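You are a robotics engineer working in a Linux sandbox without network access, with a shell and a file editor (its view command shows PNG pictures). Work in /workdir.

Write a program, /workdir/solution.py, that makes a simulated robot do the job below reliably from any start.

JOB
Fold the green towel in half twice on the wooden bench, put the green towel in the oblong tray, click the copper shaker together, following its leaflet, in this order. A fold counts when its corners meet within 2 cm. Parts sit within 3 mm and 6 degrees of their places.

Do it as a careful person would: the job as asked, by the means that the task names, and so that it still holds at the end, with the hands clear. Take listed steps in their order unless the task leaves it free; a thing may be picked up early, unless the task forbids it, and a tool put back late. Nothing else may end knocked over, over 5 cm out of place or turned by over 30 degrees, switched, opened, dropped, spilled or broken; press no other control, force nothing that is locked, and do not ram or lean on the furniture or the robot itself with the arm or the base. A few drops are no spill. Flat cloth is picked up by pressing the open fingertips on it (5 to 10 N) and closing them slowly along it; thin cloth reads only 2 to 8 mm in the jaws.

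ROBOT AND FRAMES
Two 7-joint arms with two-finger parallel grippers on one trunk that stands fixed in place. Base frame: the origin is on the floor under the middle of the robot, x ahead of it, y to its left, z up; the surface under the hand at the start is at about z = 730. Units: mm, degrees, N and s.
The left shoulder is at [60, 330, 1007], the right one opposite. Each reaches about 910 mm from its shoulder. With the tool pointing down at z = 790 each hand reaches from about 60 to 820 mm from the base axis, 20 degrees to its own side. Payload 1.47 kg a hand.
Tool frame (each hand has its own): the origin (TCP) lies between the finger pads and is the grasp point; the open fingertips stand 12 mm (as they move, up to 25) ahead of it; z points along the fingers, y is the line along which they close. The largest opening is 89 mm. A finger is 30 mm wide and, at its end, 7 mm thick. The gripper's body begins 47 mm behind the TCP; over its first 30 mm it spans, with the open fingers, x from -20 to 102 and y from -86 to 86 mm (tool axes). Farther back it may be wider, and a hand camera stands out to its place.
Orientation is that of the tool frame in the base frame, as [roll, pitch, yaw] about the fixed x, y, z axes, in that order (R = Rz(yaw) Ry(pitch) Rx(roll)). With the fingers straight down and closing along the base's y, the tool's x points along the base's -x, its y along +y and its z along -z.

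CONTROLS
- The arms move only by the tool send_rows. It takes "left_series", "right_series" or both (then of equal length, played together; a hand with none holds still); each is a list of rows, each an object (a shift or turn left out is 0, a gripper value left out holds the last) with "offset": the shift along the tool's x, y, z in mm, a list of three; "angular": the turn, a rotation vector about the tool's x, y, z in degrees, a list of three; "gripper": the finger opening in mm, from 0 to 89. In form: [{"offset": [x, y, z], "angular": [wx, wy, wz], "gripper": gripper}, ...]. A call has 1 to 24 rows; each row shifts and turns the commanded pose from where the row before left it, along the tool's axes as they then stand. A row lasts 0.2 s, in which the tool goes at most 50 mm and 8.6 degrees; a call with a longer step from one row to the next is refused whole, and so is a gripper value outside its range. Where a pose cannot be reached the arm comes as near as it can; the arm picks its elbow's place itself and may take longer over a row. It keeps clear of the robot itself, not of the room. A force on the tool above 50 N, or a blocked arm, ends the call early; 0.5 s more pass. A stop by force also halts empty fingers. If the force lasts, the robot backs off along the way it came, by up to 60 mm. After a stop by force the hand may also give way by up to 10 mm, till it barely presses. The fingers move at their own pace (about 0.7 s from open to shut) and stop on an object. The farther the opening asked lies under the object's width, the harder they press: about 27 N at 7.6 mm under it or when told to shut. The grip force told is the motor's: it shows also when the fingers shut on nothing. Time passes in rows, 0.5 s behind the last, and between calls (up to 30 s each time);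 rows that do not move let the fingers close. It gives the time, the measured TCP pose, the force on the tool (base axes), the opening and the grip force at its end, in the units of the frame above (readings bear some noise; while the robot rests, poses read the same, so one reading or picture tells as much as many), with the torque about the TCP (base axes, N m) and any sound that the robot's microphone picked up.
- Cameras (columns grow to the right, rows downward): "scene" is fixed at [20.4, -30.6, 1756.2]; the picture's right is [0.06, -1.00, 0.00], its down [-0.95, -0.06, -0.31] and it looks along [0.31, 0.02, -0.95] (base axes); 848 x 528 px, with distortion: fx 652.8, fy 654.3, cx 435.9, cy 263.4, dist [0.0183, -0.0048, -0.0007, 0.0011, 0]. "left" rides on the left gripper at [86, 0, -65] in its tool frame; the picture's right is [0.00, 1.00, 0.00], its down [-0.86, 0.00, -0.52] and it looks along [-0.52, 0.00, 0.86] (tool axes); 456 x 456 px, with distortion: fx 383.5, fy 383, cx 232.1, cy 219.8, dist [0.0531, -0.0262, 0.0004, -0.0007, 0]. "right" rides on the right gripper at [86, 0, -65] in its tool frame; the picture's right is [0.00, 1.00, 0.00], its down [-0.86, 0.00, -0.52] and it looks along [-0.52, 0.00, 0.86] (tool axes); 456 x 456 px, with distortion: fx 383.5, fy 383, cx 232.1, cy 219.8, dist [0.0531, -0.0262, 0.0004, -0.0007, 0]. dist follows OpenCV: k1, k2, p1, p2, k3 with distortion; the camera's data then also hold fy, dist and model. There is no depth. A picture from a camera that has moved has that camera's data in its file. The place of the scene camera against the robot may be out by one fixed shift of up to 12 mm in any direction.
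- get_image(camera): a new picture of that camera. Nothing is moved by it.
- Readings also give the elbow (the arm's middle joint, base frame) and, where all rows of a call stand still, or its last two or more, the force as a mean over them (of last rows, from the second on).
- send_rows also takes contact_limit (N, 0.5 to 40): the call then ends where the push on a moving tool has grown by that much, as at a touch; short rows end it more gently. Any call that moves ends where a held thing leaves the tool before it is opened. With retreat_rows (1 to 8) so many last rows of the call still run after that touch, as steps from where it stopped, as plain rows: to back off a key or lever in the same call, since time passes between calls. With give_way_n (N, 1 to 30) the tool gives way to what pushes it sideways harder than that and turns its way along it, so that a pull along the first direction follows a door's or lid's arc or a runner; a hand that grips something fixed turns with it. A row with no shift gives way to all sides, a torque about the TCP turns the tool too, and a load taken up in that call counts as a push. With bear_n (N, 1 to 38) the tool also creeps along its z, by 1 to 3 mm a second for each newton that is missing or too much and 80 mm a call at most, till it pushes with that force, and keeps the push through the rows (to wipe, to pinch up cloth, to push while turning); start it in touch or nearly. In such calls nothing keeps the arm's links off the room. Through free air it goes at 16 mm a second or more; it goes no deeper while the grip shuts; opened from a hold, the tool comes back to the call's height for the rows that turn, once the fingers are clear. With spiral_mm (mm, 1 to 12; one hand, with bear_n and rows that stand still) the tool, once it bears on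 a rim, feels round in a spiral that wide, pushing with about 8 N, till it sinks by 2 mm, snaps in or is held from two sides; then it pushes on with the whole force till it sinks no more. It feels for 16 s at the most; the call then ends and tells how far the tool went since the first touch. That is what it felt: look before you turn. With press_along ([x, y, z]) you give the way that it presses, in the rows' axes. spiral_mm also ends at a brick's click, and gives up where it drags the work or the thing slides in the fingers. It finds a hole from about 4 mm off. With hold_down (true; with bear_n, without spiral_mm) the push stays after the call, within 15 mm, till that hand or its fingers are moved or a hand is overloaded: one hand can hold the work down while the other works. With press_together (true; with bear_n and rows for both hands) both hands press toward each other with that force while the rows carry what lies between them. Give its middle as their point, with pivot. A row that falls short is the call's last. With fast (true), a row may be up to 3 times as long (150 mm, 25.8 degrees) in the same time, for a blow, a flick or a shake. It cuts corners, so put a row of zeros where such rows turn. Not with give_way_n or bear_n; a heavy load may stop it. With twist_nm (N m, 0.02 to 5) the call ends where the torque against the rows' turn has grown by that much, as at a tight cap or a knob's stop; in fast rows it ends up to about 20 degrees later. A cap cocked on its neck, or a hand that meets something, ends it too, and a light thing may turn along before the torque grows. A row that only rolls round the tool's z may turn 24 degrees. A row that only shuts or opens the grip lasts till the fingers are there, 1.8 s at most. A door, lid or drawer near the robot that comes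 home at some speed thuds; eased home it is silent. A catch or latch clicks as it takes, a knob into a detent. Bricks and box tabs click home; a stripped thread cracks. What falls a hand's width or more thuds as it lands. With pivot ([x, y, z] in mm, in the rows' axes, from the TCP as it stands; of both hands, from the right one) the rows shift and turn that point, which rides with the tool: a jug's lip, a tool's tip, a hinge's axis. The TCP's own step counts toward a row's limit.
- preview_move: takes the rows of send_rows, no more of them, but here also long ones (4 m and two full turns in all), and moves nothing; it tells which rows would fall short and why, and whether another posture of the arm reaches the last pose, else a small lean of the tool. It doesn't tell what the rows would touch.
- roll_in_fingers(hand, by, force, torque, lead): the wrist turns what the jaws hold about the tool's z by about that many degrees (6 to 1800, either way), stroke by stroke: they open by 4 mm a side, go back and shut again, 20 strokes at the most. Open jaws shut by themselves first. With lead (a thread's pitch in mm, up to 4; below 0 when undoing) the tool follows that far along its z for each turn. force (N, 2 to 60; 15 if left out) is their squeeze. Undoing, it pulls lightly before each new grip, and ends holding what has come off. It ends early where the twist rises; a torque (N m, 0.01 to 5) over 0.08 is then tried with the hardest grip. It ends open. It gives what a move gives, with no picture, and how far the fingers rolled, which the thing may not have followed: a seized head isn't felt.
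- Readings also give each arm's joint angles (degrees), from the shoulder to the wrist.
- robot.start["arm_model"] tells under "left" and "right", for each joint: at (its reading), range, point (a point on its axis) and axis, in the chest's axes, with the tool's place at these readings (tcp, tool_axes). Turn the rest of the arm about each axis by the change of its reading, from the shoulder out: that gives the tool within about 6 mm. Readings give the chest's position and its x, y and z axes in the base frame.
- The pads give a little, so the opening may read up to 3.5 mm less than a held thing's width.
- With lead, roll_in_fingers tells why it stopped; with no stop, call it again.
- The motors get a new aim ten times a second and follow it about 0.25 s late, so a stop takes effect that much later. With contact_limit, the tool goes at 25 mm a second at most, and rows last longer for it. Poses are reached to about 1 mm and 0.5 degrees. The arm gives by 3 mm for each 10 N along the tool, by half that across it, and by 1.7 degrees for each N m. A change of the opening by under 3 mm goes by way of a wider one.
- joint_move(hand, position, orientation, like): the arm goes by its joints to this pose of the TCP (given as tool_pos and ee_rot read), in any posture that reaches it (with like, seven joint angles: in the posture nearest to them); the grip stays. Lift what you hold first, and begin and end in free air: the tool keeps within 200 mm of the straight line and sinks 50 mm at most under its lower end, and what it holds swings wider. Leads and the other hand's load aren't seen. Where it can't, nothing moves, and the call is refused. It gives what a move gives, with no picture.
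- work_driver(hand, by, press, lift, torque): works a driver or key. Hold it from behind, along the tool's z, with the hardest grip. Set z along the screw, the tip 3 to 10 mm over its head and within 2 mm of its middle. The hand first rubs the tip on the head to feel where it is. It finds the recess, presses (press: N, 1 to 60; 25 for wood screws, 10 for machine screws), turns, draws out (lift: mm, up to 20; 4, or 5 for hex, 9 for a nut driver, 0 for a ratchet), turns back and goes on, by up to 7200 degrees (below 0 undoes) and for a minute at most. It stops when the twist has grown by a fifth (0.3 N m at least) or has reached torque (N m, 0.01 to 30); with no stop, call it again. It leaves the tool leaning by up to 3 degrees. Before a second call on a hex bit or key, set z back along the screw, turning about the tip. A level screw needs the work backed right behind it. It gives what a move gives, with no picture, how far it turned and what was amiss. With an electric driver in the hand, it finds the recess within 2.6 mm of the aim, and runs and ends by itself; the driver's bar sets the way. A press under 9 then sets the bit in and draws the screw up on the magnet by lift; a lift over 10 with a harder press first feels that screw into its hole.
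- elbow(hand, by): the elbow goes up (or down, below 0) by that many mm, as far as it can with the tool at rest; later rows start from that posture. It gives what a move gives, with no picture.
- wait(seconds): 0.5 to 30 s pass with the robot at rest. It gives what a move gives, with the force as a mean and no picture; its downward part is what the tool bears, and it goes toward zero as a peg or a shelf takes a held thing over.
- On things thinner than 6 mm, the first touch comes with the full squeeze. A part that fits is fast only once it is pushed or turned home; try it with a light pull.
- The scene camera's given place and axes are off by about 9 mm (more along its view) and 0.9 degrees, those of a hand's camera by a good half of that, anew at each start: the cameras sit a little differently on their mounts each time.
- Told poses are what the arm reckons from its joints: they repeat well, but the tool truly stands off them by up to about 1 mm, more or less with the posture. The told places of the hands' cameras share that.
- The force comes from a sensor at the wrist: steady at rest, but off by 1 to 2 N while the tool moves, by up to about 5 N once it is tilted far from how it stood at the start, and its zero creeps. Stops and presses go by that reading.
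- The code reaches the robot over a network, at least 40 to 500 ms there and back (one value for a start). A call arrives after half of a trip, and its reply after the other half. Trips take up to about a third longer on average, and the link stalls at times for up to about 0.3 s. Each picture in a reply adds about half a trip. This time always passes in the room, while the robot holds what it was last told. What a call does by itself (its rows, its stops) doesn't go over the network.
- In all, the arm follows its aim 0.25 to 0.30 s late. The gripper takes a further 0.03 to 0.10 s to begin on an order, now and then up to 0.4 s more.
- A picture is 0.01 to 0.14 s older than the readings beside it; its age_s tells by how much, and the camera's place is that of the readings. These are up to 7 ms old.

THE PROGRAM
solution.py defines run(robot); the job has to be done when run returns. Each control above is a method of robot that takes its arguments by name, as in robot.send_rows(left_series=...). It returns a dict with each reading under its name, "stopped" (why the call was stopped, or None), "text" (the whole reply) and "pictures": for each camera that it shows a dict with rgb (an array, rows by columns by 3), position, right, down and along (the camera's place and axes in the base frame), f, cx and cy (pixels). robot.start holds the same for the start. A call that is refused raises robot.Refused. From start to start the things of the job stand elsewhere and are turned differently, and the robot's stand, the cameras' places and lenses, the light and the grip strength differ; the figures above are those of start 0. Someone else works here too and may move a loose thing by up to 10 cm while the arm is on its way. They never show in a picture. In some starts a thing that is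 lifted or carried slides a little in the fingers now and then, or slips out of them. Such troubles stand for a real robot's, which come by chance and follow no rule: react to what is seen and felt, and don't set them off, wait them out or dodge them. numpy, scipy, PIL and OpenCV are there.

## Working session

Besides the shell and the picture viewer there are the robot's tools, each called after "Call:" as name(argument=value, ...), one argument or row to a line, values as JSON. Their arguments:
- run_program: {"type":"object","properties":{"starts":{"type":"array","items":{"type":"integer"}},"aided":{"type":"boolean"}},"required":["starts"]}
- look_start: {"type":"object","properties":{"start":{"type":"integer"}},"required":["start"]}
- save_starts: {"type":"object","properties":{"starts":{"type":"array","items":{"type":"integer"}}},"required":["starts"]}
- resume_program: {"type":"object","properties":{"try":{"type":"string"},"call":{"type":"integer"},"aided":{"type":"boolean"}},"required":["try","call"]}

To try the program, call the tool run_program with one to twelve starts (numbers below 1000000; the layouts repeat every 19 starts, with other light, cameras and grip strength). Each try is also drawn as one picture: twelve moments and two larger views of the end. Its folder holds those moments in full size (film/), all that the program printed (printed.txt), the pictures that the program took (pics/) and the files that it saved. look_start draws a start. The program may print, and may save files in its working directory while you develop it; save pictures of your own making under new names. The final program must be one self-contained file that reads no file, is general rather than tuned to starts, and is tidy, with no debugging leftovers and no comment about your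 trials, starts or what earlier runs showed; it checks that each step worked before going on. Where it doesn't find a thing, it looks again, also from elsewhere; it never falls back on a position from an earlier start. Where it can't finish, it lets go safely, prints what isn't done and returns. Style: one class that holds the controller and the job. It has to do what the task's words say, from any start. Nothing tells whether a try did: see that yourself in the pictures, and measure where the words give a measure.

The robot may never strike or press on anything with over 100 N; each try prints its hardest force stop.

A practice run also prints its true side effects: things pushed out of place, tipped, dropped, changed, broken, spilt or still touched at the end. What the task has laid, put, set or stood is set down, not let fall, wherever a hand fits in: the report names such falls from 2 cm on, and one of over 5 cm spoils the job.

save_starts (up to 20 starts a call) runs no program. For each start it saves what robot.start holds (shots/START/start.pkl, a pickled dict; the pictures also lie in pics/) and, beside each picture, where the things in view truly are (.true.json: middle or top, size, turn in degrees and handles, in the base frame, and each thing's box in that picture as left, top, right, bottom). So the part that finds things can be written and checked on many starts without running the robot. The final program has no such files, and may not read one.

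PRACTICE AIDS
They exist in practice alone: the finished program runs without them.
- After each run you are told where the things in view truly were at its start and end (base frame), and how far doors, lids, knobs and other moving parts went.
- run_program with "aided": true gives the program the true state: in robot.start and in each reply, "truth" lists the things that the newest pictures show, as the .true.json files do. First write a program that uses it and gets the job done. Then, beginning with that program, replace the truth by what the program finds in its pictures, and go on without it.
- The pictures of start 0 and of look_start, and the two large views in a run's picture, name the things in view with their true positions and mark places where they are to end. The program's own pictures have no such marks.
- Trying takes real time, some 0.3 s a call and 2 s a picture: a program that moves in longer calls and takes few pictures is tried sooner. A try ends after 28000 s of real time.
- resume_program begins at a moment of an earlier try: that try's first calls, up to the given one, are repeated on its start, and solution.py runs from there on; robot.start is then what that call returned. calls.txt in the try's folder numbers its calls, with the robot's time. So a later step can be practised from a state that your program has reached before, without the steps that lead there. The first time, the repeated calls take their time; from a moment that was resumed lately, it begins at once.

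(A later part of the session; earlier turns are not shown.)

Call:
run_program(
  starts=[85,25,47,104,123,142,108,102,103,107,69,101],
  aided=true,
)

```text
start 85: the program ran to its end; ended at 224 s after 104 calls; force stops 0; side effects: none; picture: runs/124_start85/film.png
truly, at the start (base frame, mm): green towel middle [534.0, 84.0, 731.0], its own corners [[697.0, 295.0, 731.0], [397.0, 305.0, 731.0], [378.0, -117.0, 731.0], [678.0, -127.0, 732.0]], 100% lying open; wooden bench top [649.0, -201.0, 730.0], turned 90.0 degrees; shaker boot middle [574.0, -214.0, 739.0], turned 88.0 degrees; shaker tin middle [545.0, -310.0, 774.0], turned -145.0 degrees; strainer middle [430.0, -239.0, 737.0], turned 93.0 degrees; shaker dome middle [692.0, -240.0, 751.0], turned 143.0 degrees; shaker cap middle [414.0, -318.0, 739.0], turned 138.0 degrees; blue box inner wall middle [528.0, -401.0, 731.0], turned to 0.0 degrees (shut 90.0, open 0.0); blue box right front ear middle [413.0, -454.0, 731.0], turned to -0.0 degrees (shut 90.0, open 0.0); blue box wall top middle [528.0, -428.0, 731.0], turned to -0.0 degrees (shut 90.0, open 0.0); oblong tray middle [559.0, 409.0, 740.0], turned -90.0 degrees; blue box front wall middle [528.0, -455.0, 731.0], turned to -0.0 degrees (shut 90.0, open 0.0); brandy middle [712.0, -379.0, 739.0], turned -90.0 degrees; blue box left front ear middle [644.0, -454.0, 731.0], turned to -0.0 degrees (shut 90.0, open 0.0)
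truly, at the end (base frame, mm): green towel middle [561.0, 410.0, 740.0], its own corners [[460.0, 343.0, 737.0], [461.0, 345.0, 735.0], [464.0, 341.0, 741.0], [458.0, 342.0, 739.0]], 25% lying open; wooden bench top [649.0, -201.0, 730.0], turned 90.0 degrees; tray top [560.0, 411.0, 734.0], turned -91.0 degrees; shaker boot middle [574.0, -214.0, 739.0], turned 88.0 degrees; shaker tin middle [545.0, -310.0, 774.0], turned -145.0 degrees; strainer middle [430.0, -239.0, 737.0], turned 93.0 degrees; shaker dome middle [692.0, -240.0, 751.0], turned 143.0 degrees; shaker cap middle [414.0, -318.0, 739.0], turned 138.0 degrees; blue box right front ear middle [413.0, -454.0, 731.0], turned to -0.0 degrees (shut 90.0, open 0.0); blue box right side middle [413.0, -566.0, 731.0], turned to 0.0 degrees (shut 90.0, open 0.0); blue box front wall middle [528.0, -455.0, 731.0], turned to -0.0 degrees (shut 90.0, open 0.0); blue box wall top middle [528.0, -428.0, 731.0], turned to -0.0 degrees (shut 90.0, open 0.0); ring handle middle [505.0, 630.0, 760.0], turned 90.0 degrees; blue box right back ear middle [413.0, -676.0, 731.0], turned to 0.0 degrees (shut 90.0, open 0.0); blue box inner wall middle [528.0, -401.0, 731.0], turned to 0.0 degrees (shut 90.0, open 0.0); blue box middle [528.0, -566.0, 731.0], turned -180.0 degrees
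truly, parts that move: blue box inner wall turns from 90 (shut) to 0 (open) degrees: 0 at the start, 0 to 0 on the way, 0 at the end; blue box right front ear turns from 90 (shut) to 0 (open) degrees: -0 at the start, -0 to -0 on the way, -0 at the end; blue box wall top turns from 90 (shut) to 0 (open) degrees: -0 at the start, -0 to -0 on the way, -0 at the end; blue box front wall turns from 90 (shut) to 0 (open) degrees: -0 at the start, -0 to -0 on the way, -0 at the end; blue box left front ear turns from 90 (shut) to 0 (open) degrees: -0 at the start, -0 to -0 on the way, -0 at the end; blue box right side turns from 90 (shut) to 0 (open) degrees: 0 at the start, 0 to 0 on the way, 0 at the end; blue box right back ear turns from 90 (shut) to 0 (open) degrees: 0 at the start, 0 to 0 on the way, 0 at the end; blue box back wall turns from 90 (shut) to 0 (open) degrees: -0 at the start, -0 to -0 on the way, -0 at the end

start 25: the program ran to its end; ended at 258 s after 114 calls; force stops 0; side effects: none; picture: runs/124_start25/film.png
truly, at the start (base frame, mm): green towel middle [421.0, 38.0, 731.0], its own corners [[579.0, 252.0, 731.0], [279.0, 256.0, 731.0], [270.0, -167.0, 731.0], [569.0, -170.0, 732.0]], 100% lying open; wooden bench top [499.0, -251.0, 730.0], turned 90.0 degrees; tray top [390.0, 373.0, 734.0], turned -92.0 degrees; shaker boot middle [387.0, -353.0, 739.0], turned 180.0 degrees; shaker tin middle [287.0, -370.0, 774.0], turned 55.0 degrees; strainer middle [227.0, -257.0, 737.0], turned 58.0 degrees; shaker dome middle [480.0, -324.0, 751.0], turned -130.0 degrees; shaker cap middle [328.0, -254.0, 739.0], turned 73.0 degrees; blue box inner wall middle [378.0, -451.0, 731.0], turned to 0.0 degrees (shut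 90.0, open 0.0); blue box wall top middle [378.0, -478.0, 731.0], turned to -0.0 degrees (shut 90.0, open 0.0); blue box front wall middle [378.0, -505.0, 731.0], turned to -0.0 degrees (shut 90.0, open 0.0); blue box left front ear middle [494.0, -504.0, 731.0], turned to -0.0 degrees (shut 90.0, open 0.0); brandy middle [562.0, -430.0, 739.0], turned -90.0 degrees; blue box middle [378.0, -616.0, 731.0], turned -180.0 degrees; curacao middle [562.0, -535.0, 739.0], turned -90.0 degrees; blue box left side middle [494.0, -616.0, 731.0], turned to 0.0 degrees (shut 90.0, open 0.0)
truly, at the end (base frame, mm): green towel middle [392.0, 374.0, 741.0], its own corners [[282.0, 321.0, 736.0], [294.0, 321.0, 735.0], [283.0, 328.0, 742.0], [279.0, 320.0, 738.0]], 24% lying open; wooden bench top [499.0, -251.0, 730.0], turned 90.0 degrees; tray top [390.0, 373.0, 734.0], turned -92.0 degrees; shaker boot middle [387.0, -353.0, 739.0], turned 180.0 degrees; shaker tin middle [287.0, -370.0, 774.0], turned 55.0 degrees; strainer middle [227.0, -257.0, 737.0], turned 58.0 degrees; shaker dome middle [480.0, -324.0, 751.0], turned -130.0 degrees; shaker cap middle [328.0, -254.0, 739.0], turned 73.0 degrees; ring handle middle [355.0, 580.0, 760.0], turned 90.0 degrees; blue box right front ear middle [263.0, -504.0, 731.0], turned to -0.0 degrees (shut 90.0, open 0.0); blue box wall top middle [378.0, -478.0, 731.0], turned to -0.0 degrees (shut 90.0, open 0.0); blue box inner wall middle [378.0, -451.0, 731.0], turned to 0.0 degrees (shut 90.0, open 0.0); blue box front wall middle [378.0, -505.0, 731.0], turned to -0.0 degrees (shut 90.0, open 0.0); oblong tray middle [390.0, 373.0, 740.0], turned -92.0 degrees; green shot cup middle [440.0, 580.0, 758.0], turned 90.0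 degrees; blue box right side middle [263.0, -616.0, 731.0], turned to 0.0 degrees (shut 90.0, open 0.0)
truly, parts that move: blue box inner wall turns from 90 (shut) to 0 (open) degrees: 0 at the start, 0 to 0 on the way, 0 at the end; blue box wall top turns from 90 (shut) to 0 (open) degrees: -0 at the start, -0 to -0 on the way, -0 at the end; blue box front wall turns from 90 (shut) to 0 (open) degrees: -0 at the start, -0 to -0 on the way, -0 at the end; blue box left front ear turns from 90 (shut) to 0 (open) degrees: -0 at the start, -0 to -0 on the way, -0 at the end; blue box left side turns from 90 (shut) to 0 (open) degrees: 0 at the start, 0 to 0 on the way, 0 at the end; blue box right front ear turns from 90 (shut) to 0 (open) degrees: -0 at the start, -0 to -0 on the way, -0 at the end; blue box right side turns from 90 (shut) to 0 (open) degrees: 0 at the start, 0 to 0 on the way, 0 at the end

start 47: the program ran to its end; ended at 236 s after 116 calls; force stops 0; side effects: none; picture: runs/124_start47/film.png
truly, at the start (base frame, mm): green towel middle [534.0, 84.0, 731.0], its own corners [[697.0, 295.0, 731.0], [397.0, 305.0, 731.0], [378.0, -117.0, 731.0], [678.0, -127.0, 732.0]], 100% lying open; wooden bench top [649.0, -201.0, 730.0], turned 90.0 degrees; tray top [559.0, 409.0, 734.0], turned -90.0 degrees; shaker boot middle [574.0, -214.0, 739.0], turned 88.0 degrees; shaker tin middle [545.0, -310.0, 774.0], turned -145.0 degrees; strainer middle [430.0, -239.0, 737.0], turned 93.0 degrees; shaker dome middle [692.0, -240.0, 751.0], turned 143.0 degrees; shaker cap middle [414.0, -318.0, 739.0], turned 138.0 degrees; blue box inner wall middle [528.0, -401.0, 731.0], turned to 0.0 degrees (shut 90.0, open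 0.0); blue box wall top middle [528.0, -428.0, 731.0], turned to -0.0 degrees (shut 90.0, open 0.0); blue box front wall middle [528.0, -455.0, 731.0], turned to -0.0 degrees (shut 90.0, open 0.0); blue box right front ear middle [413.0, -454.0, 731.0], turned to -0.0 degrees (shut 90.0, open 0.0); blue box left front ear middle [644.0, -454.0, 731.0], turned to -0.0 degrees (shut 90.0, open 0.0); brandy middle [712.0, -379.0, 739.0], turned -90.0 degrees; curacao middle [712.0, -484.0, 739.0], turned -90.0 degrees; blue box middle [528.0, -566.0, 731.0], turned -180.0 degrees
truly, at the end (base frame, mm): green towel middle [563.0, 409.0, 742.0], its own corners [[464.0, 346.0, 737.0], [469.0, 347.0, 735.0], [464.0, 346.0, 742.0], [457.0, 344.0, 739.0]], 23% lying open; wooden bench top [649.0, -201.0, 730.0], turned 90.0 degrees; tray top [560.0, 411.0, 734.0], turned -91.0 degrees; shaker boot middle [574.0, -214.0, 739.0], turned 88.0 degrees; shaker tin middle [545.0, -310.0, 774.0], turned -145.0 degrees; strainer middle [430.0, -239.0, 737.0], turned 93.0 degrees; shaker dome middle [692.0, -240.0, 751.0], turned 143.0 degrees; shaker cap middle [414.0, -318.0, 739.0], turned 138.0 degrees; blue box right front ear middle [413.0, -454.0, 731.0], turned to -0.0 degrees (shut 90.0, open 0.0); blue box right side middle [413.0, -566.0, 731.0], turned to 0.0 degrees (shut 90.0, open 0.0); blue box front wall middle [528.0, -455.0, 731.0], turned to -0.0 degrees (shut 90.0, open 0.0); blue box wall top middle [528.0, -428.0, 731.0], turned to -0.0 degrees (shut 90.0, open 0.0); blue box right back ear middle [413.0, -676.0, 731.0], turned to 0.0 degrees (shut 90.0, open 0.0); ring handle middle [505.0, 630.0, 760.0], turned 90.0 degrees; blue box inner wall middle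 [528.0, -401.0, 731.0], turned to 0.0 degrees (shut 90.0, open 0.0); blue box middle [528.0, -566.0, 731.0], turned -180.0 degrees
truly, parts that move: blue box inner wall turns from 90 (shut) to 0 (open) degrees: 0 at the start, 0 to 0 on the way, 0 at the end; blue box wall top turns from 90 (shut) to 0 (open) degrees: -0 at the start, -0 to -0 on the way, -0 at the end; blue box front wall turns from 90 (shut) to 0 (open) degrees: -0 at the start, -0 to -0 on the way, -0 at the end; blue box right front ear turns from 90 (shut) to 0 (open) degrees: -0 at the start, -0 to -0 on the way, -0 at the end; blue box left front ear turns from 90 (shut) to 0 (open) degrees: -0 at the start, -0 to -0 on the way, -0 at the end; blue box right side turns from 90 (shut) to 0 (open) degrees: 0 at the start, 0 to 0 on the way, 0 at the end; blue box right back ear turns from 90 (shut) to 0 (open) degrees: 0 at the start, 0 to 0 on the way, 0 at the end; blue box back wall turns from 90 (shut) to 0 (open) degrees: -0 at the start, -0 to -0 on the way, -0 at the end

start 104: the program ran to its end; ended at 248 s after 126 calls; force stops 0; side effects: none; picture: runs/124_start104/film.png
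truly, at the start (base frame, mm): green towel middle [534.0, 84.0, 731.0], its own corners [[697.0, 295.0, 731.0], [397.0, 305.0, 731.0], [378.0, -117.0, 731.0], [678.0, -127.0, 732.0]], 100% lying open; wooden bench top [649.0, -201.0, 730.0], turned 90.0 degrees; shaker boot middle [574.0, -214.0, 739.0], turned 88.0 degrees; shaker tin middle [545.0, -310.0, 774.0], turned -145.0 degrees; strainer middle [430.0, -239.0, 737.0], turned 93.0 degrees; shaker dome middle [692.0, -240.0, 751.0], turned 143.0 degrees; shaker cap middle [414.0, -318.0, 739.0], turned 138.0 degrees; blue box inner wall middle [528.0, -401.0, 731.0], turned to 0.0 degrees (shut 90.0, open 0.0); blue box wall top middle [528.0, -428.0, 731.0], turned to -0.0 degrees (shut 90.0, open 0.0); blue box front wall middle [528.0, -455.0, 731.0], turned to -0.0 degrees (shut 90.0, open 0.0); brandy middle [712.0, -379.0, 739.0], turned -90.0 degrees; blue box left front ear middle [644.0, -454.0, 731.0], turned to -0.0 degrees (shut 90.0, open 0.0); blue box right front ear middle [413.0, -454.0, 731.0], turned to -0.0 degrees (shut 90.0, open 0.0); curacao middle [712.0, -484.0, 739.0], turned -90.0 degrees; blue box middle [528.0, -566.0, 731.0], turned -180.0 degrees; blue box left side middle [644.0, -566.0, 731.0], turned to 0.0 degrees (shut 90.0, open 0.0)
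truly, at the end (base frame, mm): green towel middle [562.0, 410.0, 742.0], its own corners [[462.0, 343.0, 737.0], [469.0, 341.0, 735.0], [468.0, 339.0, 741.0], [466.0, 337.0, 738.0]], 24% lying open; wooden bench top [649.0, -201.0, 730.0], turned 90.0 degrees; tray top [559.0, 409.0, 734.0], turned -90.0 degrees; shaker boot middle [574.0, -214.0, 739.0], turned 88.0 degrees; shaker tin middle [545.0, -310.0, 774.0], turned -145.0 degrees; strainer middle [430.0, -239.0, 737.0], turned 93.0 degrees; shaker dome middle [692.0, -240.0, 751.0], turned 143.0 degrees; shaker cap middle [414.0, -318.0, 739.0], turned 138.0 degrees; blue box right front ear middle [413.0, -454.0, 731.0], turned to -0.0 degrees (shut 90.0, open 0.0); blue box right side middle [413.0, -566.0, 731.0], turned to 0.0 degrees (shut 90.0, open 0.0); blue box front wall middle [528.0, -455.0, 731.0], turned to -0.0 degrees (shut 90.0, open 0.0); blue box wall top middle [528.0, -428.0, 731.0], turned to -0.0 degrees (shut 90.0, open 0.0); ring handle middle [505.0, 630.0, 760.0], turned 90.0 degrees; blue box right back ear middle [413.0, -676.0, 731.0], turned to 0.0 degrees (shut 90.0, open 0.0); blue box inner wall middle [528.0, -401.0, 731.0], turned to 0.0 degrees (shut 90.0, open 0.0); blue box middle [528.0, -566.0, 731.0], turned -180.0 degrees
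truly, parts that move: blue box inner wall turns from 90 (shut) to 0 (open) degrees: 0 at the start, 0 to 0 on the way, 0 at the end; blue box wall top turns from 90 (shut) to 0 (open) degrees: -0 at the start, -0 to -0 on the way, -0 at the end; blue box front wall turns from 90 (shut) to 0 (open) degrees: -0 at the start, -0 to -0 on the way, -0 at the end; blue box left front ear turns from 90 (shut) to 0 (open) degrees: -0 at the start, -0 to -0 on the way, -0 at the end; blue box right front ear turns from 90 (shut) to 0 (open) degrees: -0 at the start, -0 to -0 on the way, -0 at the end; blue box left side turns from 90 (shut) to 0 (open) degrees: 0 at the start, 0 to 0 on the way, 0 at the end; blue box right side turns from 90 (shut) to 0 (open) degrees: 0 at the start, 0 to 0 on the way, 0 at the end; blue box back wall turns from 90 (shut) to 0 (open) degrees: -0 at the start, -0 to -0 on the way, -0 at the end

start 123: the program ran to its end; ended at 283 s after 115 calls; force stops 0; side effects: none; picture: runs/124_start123/film.png
truly, at the start (base frame, mm): green towel middle [534.0, 84.0, 731.0], its own corners [[697.0, 295.0, 731.0], [397.0, 305.0, 731.0], [378.0, -117.0, 731.0], [678.0, -127.0, 732.0]], 100% lying open; wooden bench top [649.0, -201.0, 730.0], turned 90.0 degrees; tray top [559.0, 409.0, 734.0], turned -90.0 degrees; shaker boot middle [574.0, -214.0, 739.0], turned 88.0 degrees; shaker tin middle [545.0, -310.0, 774.0], turned -145.0 degrees; strainer middle [430.0, -239.0, 737.0], turned 93.0 degrees; shaker dome middle [692.0, -240.0, 751.0], turned 143.0 degrees; shaker cap middle [414.0, -318.0, 739.0], turned 138.0 degrees; blue box right front ear middle [413.0, -454.0, 731.0], turned to -0.0 degrees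 (shut 90.0, open 0.0); blue box inner wall middle [528.0, -401.0, 731.0], turned to 0.0 degrees (shut 90.0, open 0.0); blue box wall top middle [528.0, -428.0, 731.0], turned to -0.0 degrees (shut 90.0, open 0.0); blue box front wall middle [528.0, -455.0, 731.0], turned to -0.0 degrees (shut 90.0, open 0.0); blue box right side middle [413.0, -566.0, 731.0], turned to 0.0 degrees (shut 90.0, open 0.0)
truly, at the end (base frame, mm): green towel middle [558.0, 412.0, 743.0], its own corners [[454.0, 351.0, 737.0], [461.0, 345.0, 735.0], [457.0, 353.0, 742.0], [454.0, 353.0, 738.0]], 23% lying open; wooden bench top [649.0, -201.0, 730.0], turned 90.0 degrees; tray top [559.0, 409.0, 734.0], turned -90.0 degrees; shaker boot middle [574.0, -214.0, 739.0], turned 88.0 degrees; shaker tin middle [545.0, -310.0, 774.0], turned -145.0 degrees; strainer middle [430.0, -239.0, 737.0], turned 93.0 degrees; shaker dome middle [692.0, -240.0, 751.0], turned 143.0 degrees; shaker cap middle [414.0, -318.0, 739.0], turned 138.0 degrees; blue box right front ear middle [413.0, -454.0, 731.0], turned to -0.0 degrees (shut 90.0, open 0.0); blue box right side middle [413.0, -566.0, 731.0], turned to 0.0 degrees (shut 90.0, open 0.0); blue box front wall middle [528.0, -455.0, 731.0], turned to -0.0 degrees (shut 90.0, open 0.0); blue box wall top middle [528.0, -428.0, 731.0], turned to -0.0 degrees (shut 90.0, open 0.0); ring handle middle [505.0, 630.0, 760.0], turned 90.0 degrees; blue box right back ear middle [413.0, -676.0, 731.0], turned to 0.0 degrees (shut 90.0, open 0.0); blue box inner wall middle [528.0, -401.0, 731.0], turned to 0.0 degrees (shut 90.0, open 0.0); blue box middle [528.0, -566.0, 731.0], turned -180.0 degrees
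truly, parts that move: blue box right front ear turns from 90 (shut) to 0 (open) degrees: -0 at the start, -0 to -0 on the way, -0 at the end; blue box inner wall turns from 90 (shut) to 0 (open) degrees: 0 at the start, 0 to 0 on the way, 0 at the end; blue box wall top turns from 90 (shut) to 0 (open) degrees: -0 at the start, -0 to -0 on the way, -0 at the end; blue box front wall turns from 90 (shut) to 0 (open) degrees: -0 at the start, -0 to -0 on the way, -0 at the end; blue box right side turns from 90 (shut) to 0 (open) degrees: 0 at the start, 0 to 0 on the way, 0 at the end; blue box right back ear turns from 90 (shut) to 0 (open) degrees: 0 at the start, 0 to 0 on the way, 0 at the end; blue box back wall turns from 90 (shut) to 0 (open) degrees: -0 at the start, -0 to -0 on the way, -0 at the end; blue box left front ear turns from 90 (shut) to 0 (open) degrees: -0 at the start, -0 to -0 on the way, -0 at the end

start 142: the program ran to its end; ended at 233 s after 116 calls; force stops 0; side effects: none; picture: runs/124_start142/film.png
truly, at the start (base frame, mm): green towel middle [534.0, 84.0, 731.0], its own corners [[697.0, 295.0, 731.0], [397.0, 305.0, 731.0], [378.0, -117.0, 731.0], [678.0, -127.0, 732.0]], 100% lying open; wooden bench top [649.0, -201.0, 730.0], turned 90.0 degrees; tray top [559.0, 409.0, 734.0], turned -90.0 degrees; shaker boot middle [574.0, -214.0, 739.0], turned 88.0 degrees; shaker tin middle [545.0, -310.0, 774.0], turned -145.0 degrees; strainer middle [430.0, -239.0, 737.0], turned 93.0 degrees; shaker dome middle [692.0, -240.0, 751.0], turned 143.0 degrees; shaker cap middle [414.0, -318.0, 739.0], turned 138.0 degrees; blue box inner wall middle [528.0, -401.0, 731.0], turned to 0.0 degrees (shut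 90.0, open 0.0); blue box right front ear middle [413.0, -454.0, 731.0], turned to -0.0 degrees (shut 90.0, open 0.0); blue box wall top middle [528.0, -428.0, 731.0], turned to -0.0 degrees (shut 90.0, open 0.0); blue box front wall middle [528.0, -455.0, 731.0], turned to -0.0 degrees (shut 90.0, open 0.0)
truly, at the end (base frame, mm): green towel middle [561.0, 410.0, 741.0], its own corners [[461.0, 346.0, 736.0], [460.0, 349.0, 735.0], [466.0, 343.0, 744.0], [453.0, 343.0, 739.0]], 25% lying open; wooden bench top [649.0, -201.0, 730.0], turned 90.0 degrees; tray top [559.0, 409.0, 734.0], turned -90.0 degrees; shaker boot middle [574.0, -214.0, 739.0], turned 88.0 degrees; shaker tin middle [545.0, -310.0, 774.0], turned -145.0 degrees; strainer middle [430.0, -239.0, 737.0], turned 93.0 degrees; shaker dome middle [692.0, -240.0, 751.0], turned 143.0 degrees; shaker cap middle [414.0, -318.0, 739.0], turned 138.0 degrees; blue box right front ear middle [413.0, -454.0, 731.0], turned to -0.0 degrees (shut 90.0, open 0.0); blue box right side middle [413.0, -566.0, 731.0], turned to 0.0 degrees (shut 90.0, open 0.0); blue box front wall middle [528.0, -455.0, 731.0], turned to -0.0 degrees (shut 90.0, open 0.0); blue box wall top middle [528.0, -428.0, 731.0], turned to -0.0 degrees (shut 90.0, open 0.0); ring handle middle [505.0, 630.0, 760.0], turned 90.0 degrees; blue box right back ear middle [413.0, -676.0, 731.0], turned to 0.0 degrees (shut 90.0, open 0.0); blue box inner wall middle [528.0, -401.0, 731.0], turned to 0.0 degrees (shut 90.0, open 0.0); blue box middle [528.0, -566.0, 731.0], turned -180.0 degrees
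truly, parts that move: blue box inner wall turns from 90 (shut) to 0 (open) degrees: 0 at the start, 0 to 0 on the way, 0 at the end; blue box right front ear turns from 90 (shut) to 0 (open) degrees: -0 at the start, -0 to -0 on the way, -0 at the end; blue box wall top turns from 90 (shut) to 0 (open) degrees: -0 at the start, -0 to -0 on the way, -0 at the end; blue box front wall turns from 90 (shut) to 0 (open) degrees: -0 at the start, -0 to -0 on the way, -0 at the end; blue box right side turns from 90 (shut) to 0 (open) degrees: 0 at the start, 0 to 0 on the way, 0 at the end; blue box right back ear turns from 90 (shut) to 0 (open) degrees: 0 at the start, 0 to 0 on the way, 0 at the end; blue box back wall turns from 90 (shut) to 0 (open) degrees: -0 at the start, -0 to -0 on the way, -0 at the end; blue box left front ear turns from 90 (shut) to 0 (open) degrees: -0 at the start, -0 to -0 on the way, -0 at the end

start 108: the program ran to its end; ended at 268 s after 115 calls; force stops 0; side effects: none; picture: runs/124_start108/film.png
truly, at the start (base frame, mm): green towel middle [610.0, -12.0, 731.0], its own corners [[770.0, 201.0, 731.0], [470.0, 207.0, 731.0], [457.0, -215.0, 731.0], [757.0, -221.0, 732.0]], 100% lying open; wooden bench top [699.0, -301.0, 730.0], turned 90.0 degrees; tray top [557.0, 325.0, 734.0], turned -92.0 degrees; shaker boot middle [616.0, -306.0, 739.0], turned -133.0 degrees; shaker tin middle [642.0, -427.0, 774.0], turned -113.0 degrees; strainer middle [518.0, -366.0, 737.0], turned -82.0 degrees; shaker dome middle [738.0, -314.0, 751.0], turned 172.0 degrees; shaker cap middle [448.0, -403.0, 739.0], turned 95.0 degrees
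truly, at the end (base frame, mm): green towel middle [557.0, 338.0, 741.0], its own corners [[454.0, 271.0, 736.0], [458.0, 268.0, 735.0], [460.0, 275.0, 743.0], [456.0, 271.0, 738.0]], 24% lying open; wooden bench top [699.0, -301.0, 730.0], turned 90.0 degrees; tray top [557.0, 325.0, 734.0], turned -92.0 degrees; shaker boot middle [616.0, -306.0, 739.0], turned -133.0 degrees; shaker tin middle [642.0, -427.0, 774.0], turned -113.0 degrees; strainer middle [518.0, -366.0, 737.0], turned -82.0 degrees; shaker dome middle [738.0, -314.0, 751.0], turned 172.0 degrees; shaker cap middle [448.0, -403.0, 739.0], turned 95.0 degrees; blue box right front ear middle [463.0, -554.0, 731.0], turned to -0.0 degrees (shut 90.0, open 0.0); ring handle middle [555.0, 530.0, 760.0], turned 90.0 degrees; blue box right side middle [463.0, -666.0, 731.0], turned to 0.0 degrees (shut 90.0, open 0.0); blue box inner wall middle [578.0, -501.0, 731.0], turned to 0.0 degrees (shut 90.0, open 0.0); blue box wall top middle [578.0, -528.0, 731.0], turned to -0.0 degrees (shut 90.0, open 0.0); cover ring middle [555.0, 605.0, 736.0], turned 90.0 degrees; blue box front wall middle [578.0, -555.0, 731.0], turned to -0.0 degrees (shut 90.0, open 0.0); oblong tray middle [557.0, 325.0, 740.0], turned -92.0 degrees
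truly, parts that move: blue box right front ear turns from 90 (shut) to 0 (open) degrees: -0 at the start, -0 to -0 on the way, -0 at the end; blue box right side turns from 90 (shut) to 0 (open) degrees: 0 at the start, 0 to 0 on the way, 0 at the end; blue box inner wall turns from 90 (shut) to 0 (open) degrees: 0 at the start, 0 to 0 on the way, 0 at the end; blue box wall top turns from 90 (shut) to 0 (open) degrees: -0 at the start, -0 to -0 on the way, -0 at the end; blue box front wall turns from 90 (shut) to 0 (open) degrees: -0 at the start, -0 to -0 on the way, -0 at the end; blue box left front ear turns from 90 (shut) to 0 (open) degrees: -0 at the start, -0 to -0 on the way, -0 at the end

start 102: the program ran to its end; ended at 318 s after 145 calls; force stops 0; side effects: none; picture: runs/124_start102/film.png
truly, at the start (base frame, mm): green towel middle [520.0, 128.0, 731.0], its own corners [[692.0, 332.0, 731.0], [393.0, 355.0, 731.0], [356.0, -66.0, 731.0], [654.0, -89.0, 732.0]], 100% lying open; wooden bench top [599.0, -151.0, 730.0], turned 90.0 degrees; tray top [474.0, 460.0, 734.0], turned -91.0 degrees; shaker boot middle [495.0, -143.0, 739.0], turned -98.0 degrees; shaker tin middle [571.0, -295.0, 774.0], turned -179.0 degrees; strainer middle [394.0, -156.0, 737.0], turned -144.0 degrees; shaker dome middle [632.0, -202.0, 751.0], turned 68.0 degrees; shaker cap middle [486.0, -279.0, 739.0], turned -117.0 degrees; blue box inner wall middle [478.0, -351.0, 731.0], turned to 0.0 degrees (shut 90.0, open 0.0); blue box wall top middle [478.0, -378.0, 731.0], turned to -0.0 degrees (shut 90.0, open 0.0); blue box front wall middle [478.0, -405.0, 731.0], turned to -0.0 degrees (shut 90.0, open 0.0); brandy middle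 [662.0, -329.0, 739.0], turned -90.0 degrees; blue box left front ear middle [594.0, -404.0, 731.0], turned to -0.0 degrees (shut 90.0, open 0.0); blue box right front ear middle [363.0, -404.0, 731.0], turned to -0.0 degrees (shut 90.0, open 0.0); curacao middle [662.0, -434.0, 739.0], turned -90.0 degrees; blue box middle [478.0, -516.0, 731.0], turned -180.0 degrees
truly, at the end (base frame, mm): green towel middle [473.0, 445.0, 740.0], its own corners [[363.0, 395.0, 736.0], [378.0, 370.0, 735.0], [379.0, 371.0, 738.0], [370.0, 377.0, 736.0]], 25% lying open; wooden bench top [599.0, -151.0, 730.0], turned 90.0 degrees; tray top [474.0, 460.0, 734.0], turned -91.0 degrees; shaker boot middle [495.0, -143.0, 739.0], turned -98.0 degrees; shaker tin middle [571.0, -295.0, 774.0], turned -179.0 degrees; strainer middle [394.0, -156.0, 737.0], turned -144.0 degrees; shaker dome middle [632.0, -202.0, 751.0], turned 68.0 degrees; shaker cap middle [486.0, -279.0, 739.0], turned -117.0 degrees; blue box right side middle [363.0, -516.0, 731.0], turned to 0.0 degrees (shut 90.0, open 0.0); blue box right front ear middle [363.0, -404.0, 731.0], turned to -0.0 degrees (shut 90.0, open 0.0); blue box right back ear middle [363.0, -626.0, 731.0], turned to 0.0 degrees (shut 90.0, open 0.0); oblong tray middle [474.0, 460.0, 740.0], turned -91.0 degrees; blue box middle [478.0, -516.0, 731.0], turned -180.0 degrees; blue box front wall middle [478.0, -405.0, 731.0], turned to -0.0 degrees (shut 90.0, open 0.0); blue box wall top middle [478.0, -378.0, 731.0], turned to -0.0 degrees (shut 90.0, open 0.0); blue box inner wall middle [478.0, -351.0, 731.0], turned to 0.0 degrees (shut 90.0, open 0.0)
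truly, parts that move: blue box inner wall turns from 90 (shut) to 0 (open) degrees: 0 at the start, 0 to 0 on the way, 0 at the end; blue box wall top turns from 90 (shut) to 0 (open) degrees: -0 at the start, -0 to -0 on the way, -0 at the end; blue box front wall turns from 90 (shut) to 0 (open) degrees: -0 at the start, -0 to -0 on the way, -0 at the end; blue box left front ear turns from 90 (shut) to 0 (open) degrees: -0 at the start, -0 to -0 on the way, -0 at the end; blue box right front ear turns from 90 (shut) to 0 (open) degrees: -0 at the start, -0 to -0 on the way, -0 at the end; blue box right side turns from 90 (shut) to 0 (open) degrees: 0 at the start, 0 to 0 on the way, 0 at the end; blue box right back ear turns from 90 (shut) to 0 (open) degrees: 0 at the start, 0 to 0 on the way, 0 at the end; blue box back wall turns from 90 (shut) to 0 (open) degrees: -0 at the start, -0 to -0 on the way, -0 at the end

start 103: the program ran to its end; ended at 256 s after 117 calls; force stops 0; side effects: none; picture: runs/124_start103/film.png
truly, at the start (base frame, mm): green towel middle [605.0, -71.0, 731.0], its own corners [[763.0, 144.0, 731.0], [462.0, 147.0, 731.0], [454.0, -276.0, 731.0], [754.0, -279.0, 732.0]], 100% lying open; wooden bench top [699.0, -351.0, 730.0], turned 90.0 degrees; tray top [581.0, 280.0, 734.0], turned -90.0 degrees; shaker boot middle [582.0, -407.0, 739.0], turned -4.0 degrees; shaker tin middle [494.0, -433.0, 774.0], turned 82.0 degrees; strainer middle [498.0, -350.0, 737.0], turned -172.0 degrees; shaker dome middle [674.0, -408.0, 751.0], turned 83.0 degrees; shaker cap middle [574.0, -480.0, 739.0], turned -71.0 degrees; blue box right front ear middle [463.0, -604.0, 731.0], turned to -0.0 degrees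 (shut 90.0, open 0.0); blue box inner wall middle [578.0, -551.0, 731.0], turned to 0.0 degrees (shut 90.0, open 0.0); blue box wall top middle [578.0, -578.0, 731.0], turned to -0.0 degrees (shut 90.0, open 0.0); blue box front wall middle [578.0, -605.0, 731.0], turned to -0.0 degrees (shut 90.0, open 0.0); blue box right side middle [463.0, -716.0, 731.0], turned to 0.0 degrees (shut 90.0, open 0.0)
truly, at the end (base frame, mm): green towel middle [582.0, 274.0, 740.0], its own corners [[476.0, 209.0, 736.0], [481.0, 207.0, 735.0], [482.0, 213.0, 743.0], [475.0, 211.0, 738.0]], 25% lying open; wooden bench top [699.0, -351.0, 730.0], turned 90.0 degrees; tray top [581.0, 280.0, 734.0], turned -90.0 degrees; shaker boot middle [582.0, -407.0, 739.0], turned -4.0 degrees; shaker tin middle [494.0, -433.0, 774.0], turned 82.0 degrees; strainer middle [498.0, -350.0, 737.0], turned -172.0 degrees; shaker dome middle [674.0, -408.0, 751.0], turned 83.0 degrees; shaker cap middle [574.0, -480.0, 739.0], turned -71.0 degrees; blue box right front ear middle [463.0, -604.0, 731.0], turned to -0.0 degrees (shut 90.0, open 0.0); ring handle middle [555.0, 480.0, 760.0], turned 90.0 degrees; cover ring middle [555.0, 555.0, 736.0], turned 90.0 degrees; blue box inner wall middle [578.0, -551.0, 731.0], turned to 0.0 degrees (shut 90.0, open 0.0); blue box right side middle [463.0, -716.0, 731.0], turned to 0.0 degrees (shut 90.0, open 0.0); blue box wall top middle [578.0, -578.0, 731.0], turned to -0.0 degrees (shut 90.0, open 0.0); blue box front wall middle [578.0, -605.0, 731.0], turned to -0.0 degrees (shut 90.0, open 0.0); green shot cup middle [640.0, 480.0, 758.0], turned 90.0 degrees
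truly, parts that move: blue box right front ear turns from 90 (shut) to 0 (open) degrees: -0 at the start, -0 to -0 on the way, -0 at the end; blue box inner wall turns from 90 (shut) to 0 (open) degrees: 0 at the start, 0 to 0 on the way, 0 at the end; blue box wall top turns from 90 (shut) to 0 (open) degrees: -0 at the start, -0 to -0 on the way, -0 at the end; blue box front wall turns from 90 (shut) to 0 (open) degrees: -0 at the start, -0 to -0 on the way, -0 at the end; blue box right side turns from 90 (shut) to 0 (open) degrees: 0 at the start, 0 to 0 on the way, 0 at the end; blue box left front ear turns from 90 (shut) to 0 (open) degrees: -0 at the start, -0 to -0 on the way, -0 at the end

start 107: the program ran to its end; ended at 288 s after 129 calls; force stops 0; side effects: none; picture: runs/124_start107/film.png
truly, at the start (base frame, mm): green towel middle [628.0, -33.0, 731.0], its own corners [[782.0, 183.0, 731.0], [483.0, 182.0, 731.0], [481.0, -240.0, 731.0], [780.0, -237.0, 737.0]], 100% lying open; wooden bench top [699.0, -301.0, 730.0], turned 90.0 degrees; tray top [627.0, 312.0, 734.0], turned -92.0 degrees; shaker boot middle [593.0, -330.0, 739.0], turned -48.0 degrees; shaker tin middle [471.0, -272.0, 774.0], turned -22.0 degrees; strainer middle [492.0, -374.0, 737.0], turned 16.0 degrees; shaker dome middle [708.0, -354.0, 751.0], turned 151.0 degrees; shaker cap middle [629.0, -421.0, 739.0], turned -102.0 degrees; blue box right front ear middle [463.0, -554.0, 731.0], turned to -0.0 degrees (shut 90.0, open 0.0); blue box inner wall middle [578.0, -501.0, 731.0], turned to 0.0 degrees (shut 90.0, open 0.0); blue box wall top middle [578.0, -528.0, 731.0], turned to -0.0 degrees (shut 90.0, open 0.0); blue box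 front wall middle [578.0, -555.0, 731.0], turned to -0.0 degrees (shut 90.0, open 0.0); blue box right side middle [463.0, -666.0, 731.0], turned to 0.0 degrees (shut 90.0, open 0.0)
truly, at the end (base frame, mm): green towel middle [627.0, 311.0, 741.0], its own corners [[522.0, 249.0, 737.0], [526.0, 248.0, 735.0], [531.0, 244.0, 741.0], [523.0, 245.0, 739.0]], 25% lying open; wooden bench top [699.0, -301.0, 730.0], turned 90.0 degrees; tray top [627.0, 312.0, 734.0], turned -92.0 degrees; shaker boot middle [593.0, -330.0, 739.0], turned -48.0 degrees; shaker tin middle [471.0, -272.0, 774.0], turned -22.0 degrees; strainer middle [492.0, -374.0, 737.0], turned 16.0 degrees; shaker dome middle [708.0, -354.0, 751.0], turned 151.0 degrees; shaker cap middle [629.0, -421.0, 739.0], turned -102.0 degrees; blue box right front ear middle [463.0, -554.0, 731.0], turned to -0.0 degrees (shut 90.0, open 0.0); ring handle middle [555.0, 530.0, 760.0], turned 90.0 degrees; blue box right side middle [463.0, -666.0, 731.0], turned to 0.0 degrees (shut 90.0, open 0.0); blue box inner wall middle [578.0, -501.0, 731.0], turned to 0.0 degrees (shut 90.0, open 0.0); blue box wall top middle [578.0, -528.0, 731.0], turned to -0.0 degrees (shut 90.0, open 0.0); blue box front wall middle [578.0, -555.0, 731.0], turned to -0.0 degrees (shut 90.0, open 0.0)
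truly, parts that move: blue box right front ear turns from 90 (shut) to 0 (open) degrees: -0 at the start, -0 to -0 on the way, -0 at the end; blue box inner wall turns from 90 (shut) to 0 (open) degrees: 0 at the start, 0 to 0 on the way, 0 at the end; blue box wall top turns from 90 (shut) to 0 (open) degrees: -0 at the start, -0 to -0 on the way, -0 at the end; blue box front wall turns from 90 (shut) to 0 (open) degrees: -0 at the start, -0 to -0 on the way, -0 at the end; blue box right side turns from 90 (shut) to 0 (open) degrees: 0 at the start, 0 to 0 on the way, 0 at the end; blue box left front ear turns from 90 (shut) to 0 (open) degrees: -0 at the start, -0 to -0 on the way, -0 at the end

start 69: the program ran to its end; ended at 271 s after 130 calls; force stops 0; side effects: none; picture: runs/124_start69/film.png
truly, at the start (base frame, mm): green towel middle [628.0, -33.0, 731.0], its own corners [[782.0, 183.0, 731.0], [483.0, 182.0, 731.0], [481.0, -240.0, 731.0], [780.0, -237.0, 737.0]], 100% lying open; wooden bench top [699.0, -301.0, 730.0], turned 90.0 degrees; tray top [627.0, 312.0, 734.0], turned -92.0 degrees; shaker boot middle [593.0, -330.0, 739.0], turned -48.0 degrees; shaker tin middle [471.0, -272.0, 774.0], turned -22.0 degrees; strainer middle [492.0, -374.0, 737.0], turned 16.0 degrees; shaker dome middle [708.0, -354.0, 751.0], turned 151.0 degrees; shaker cap middle [629.0, -421.0, 739.0], turned -102.0 degrees; blue box right front ear middle [463.0, -554.0, 731.0], turned to -0.0 degrees (shut 90.0, open 0.0); blue box inner wall middle [578.0, -501.0, 731.0], turned to 0.0 degrees (shut 90.0, open 0.0); blue box wall top middle [578.0, -528.0, 731.0], turned to -0.0 degrees (shut 90.0, open 0.0); oblong tray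 middle [627.0, 312.0, 740.0], turned -92.0 degrees; blue box front wall middle [578.0, -555.0, 731.0], turned to -0.0 degrees (shut 90.0, open 0.0); blue box right side middle [463.0, -666.0, 731.0], turned to 0.0 degrees (shut 90.0, open 0.0)
truly, at the end (base frame, mm): green towel middle [628.0, 319.0, 742.0], its own corners [[530.0, 255.0, 737.0], [537.0, 257.0, 735.0], [530.0, 258.0, 743.0], [525.0, 254.0, 738.0]], 24% lying open; wooden bench top [699.0, -301.0, 730.0], turned 90.0 degrees; tray top [627.0, 312.0, 734.0], turned -92.0 degrees; shaker boot middle [593.0, -330.0, 739.0], turned -48.0 degrees; shaker tin middle [471.0, -272.0, 774.0], turned -22.0 degrees; strainer middle [492.0, -374.0, 737.0], turned 16.0 degrees; shaker dome middle [708.0, -354.0, 751.0], turned 151.0 degrees; shaker cap middle [629.0, -421.0, 739.0], turned -102.0 degrees; blue box right front ear middle [463.0, -554.0, 731.0], turned to -0.0 degrees (shut 90.0, open 0.0); ring handle middle [555.0, 530.0, 760.0], turned 90.0 degrees; blue box right side middle [463.0, -666.0, 731.0], turned to 0.0 degrees (shut 90.0, open 0.0); blue box inner wall middle [578.0, -501.0, 731.0], turned to 0.0 degrees (shut 90.0, open 0.0); blue box wall top middle [578.0, -528.0, 731.0], turned to -0.0 degrees (shut 90.0, open 0.0); cover ring middle [555.0, 605.0, 736.0], turned 90.0 degrees; blue box front wall middle [578.0, -555.0, 731.0], turned to -0.0 degrees (shut 90.0, open 0.0)
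truly, parts that move: blue box right front ear turns from 90 (shut) to 0 (open) degrees: -0 at the start, -0 to -0 on the way, -0 at the end; blue box inner wall turns from 90 (shut) to 0 (open) degrees: 0 at the start, 0 to 0 on the way, 0 at the end; blue box wall top turns from 90 (shut) to 0 (open) degrees: -0 at the start, -0 to -0 on the way, -0 at the end; blue box front wall turns from 90 (shut) to 0 (open) degrees: -0 at the start, -0 to -0 on the way, -0 at the end; blue box right side turns from 90 (shut) to 0 (open) degrees: 0 at the start, 0 to 0 on the way, 0 at the end; blue box left front ear turns from 90 (shut) to 0 (open) degrees: -0 at the start, -0 to -0 on the way, -0 at the end

start 101: the program ran to its end; ended at 250 s after 117 calls; force stops 0; side effects: none; picture: runs/124_start101/film.png
truly, at the start (base frame, mm): green towel middle [421.0, 38.0, 731.0], its own corners [[579.0, 252.0, 731.0], [279.0, 256.0, 731.0], [270.0, -167.0, 731.0], [569.0, -170.0, 732.0]], 100% lying open; wooden bench top [499.0, -251.0, 730.0], turned 90.0 degrees; tray top [390.0, 373.0, 734.0], turned -92.0 degrees; shaker boot middle [387.0, -353.0, 739.0], turned 180.0 degrees; shaker tin middle [287.0, -370.0, 774.0], turned 55.0 degrees; strainer middle [227.0, -257.0, 737.0], turned 58.0 degrees; shaker dome middle [480.0, -324.0, 751.0], turned -130.0 degrees; shaker cap middle [328.0, -254.0, 739.0], turned 73.0 degrees; blue box inner wall middle [378.0, -451.0, 731.0], turned to 0.0 degrees (shut 90.0, open 0.0); blue box wall top middle [378.0, -478.0, 731.0], turned to -0.0 degrees (shut 90.0, open 0.0); blue box front wall middle [378.0, -505.0, 731.0], turned to -0.0 degrees (shut 90.0, open 0.0); blue box left front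 ear middle [494.0, -504.0, 731.0], turned to -0.0 degrees (shut 90.0, open 0.0); brandy middle [562.0, -430.0, 739.0], turned -90.0 degrees; curacao middle [562.0, -535.0, 739.0], turned -90.0 degrees; blue box middle [378.0, -616.0, 731.0], turned -180.0 degrees; blue box left side middle [494.0, -616.0, 731.0], turned to 0.0 degrees (shut 90.0, open 0.0)
truly, at the end (base frame, mm): green towel middle [392.0, 366.0, 742.0], its own corners [[285.0, 308.0, 737.0], [290.0, 310.0, 735.0], [292.0, 308.0, 742.0], [285.0, 307.0, 738.0]], 24% lying open; wooden bench top [499.0, -251.0, 730.0], turned 90.0 degrees; tray top [390.0, 373.0, 734.0], turned -92.0 degrees; shaker boot middle [387.0, -353.0, 739.0], turned 180.0 degrees; shaker tin middle [287.0, -370.0, 774.0], turned 55.0 degrees; strainer middle [227.0, -257.0, 737.0], turned 58.0 degrees; shaker dome middle [480.0, -324.0, 751.0], turned -130.0 degrees; shaker cap middle [328.0, -254.0, 739.0], turned 73.0 degrees; ring handle middle [355.0, 580.0, 760.0], turned 90.0 degrees; blue box right front ear middle [263.0, -504.0, 731.0], turned to -0.0 degrees (shut 90.0, open 0.0); blue box wall top middle [378.0, -478.0, 731.0], turned to -0.0 degrees (shut 90.0, open 0.0); blue box inner wall middle [378.0, -451.0, 731.0], turned to 0.0 degrees (shut 90.0, open 0.0); blue box front wall middle [378.0, -505.0, 731.0], turned to -0.0 degrees (shut 90.0, open 0.0); oblong tray middle [390.0, 373.0, 740.0], turned -92.0 degrees; green shot cup middle [440.0, 580.0, 758.0], turned 90.0 degrees; blue box right side middle [263.0, -616.0, 731.0], turned to 0.0 degrees (shut 90.0, open 0.0)
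truly, parts that move: blue box inner wall turns from 90 (shut) to 0 (open) degrees: 0 at the start, 0 to 0 on the way, 0 at the end; blue box wall top turns from 90 (shut) to 0 (open) degrees: -0 at the start, -0 to -0 on the way, -0 at the end; blue box front wall turns from 90 (shut) to 0 (open) degrees: -0 at the start, -0 to -0 on the way, -0 at the end; blue box left front ear turns from 90 (shut) to 0 (open) degrees: -0 at the start, -0 to -0 on the way, -0 at the end; blue box left side turns from 90 (shut) to 0 (open) degrees: 0 at the start, 0 to 0 on the way, 0 at the end; blue box right front ear turns from 90 (shut) to 0 (open) degrees: -0 at the start, -0 to -0 on the way, -0 at the end; blue box right side turns from 90 (shut) to 0 (open) degrees: 0 at the start, 0 to 0 on the way, 0 at the end
```

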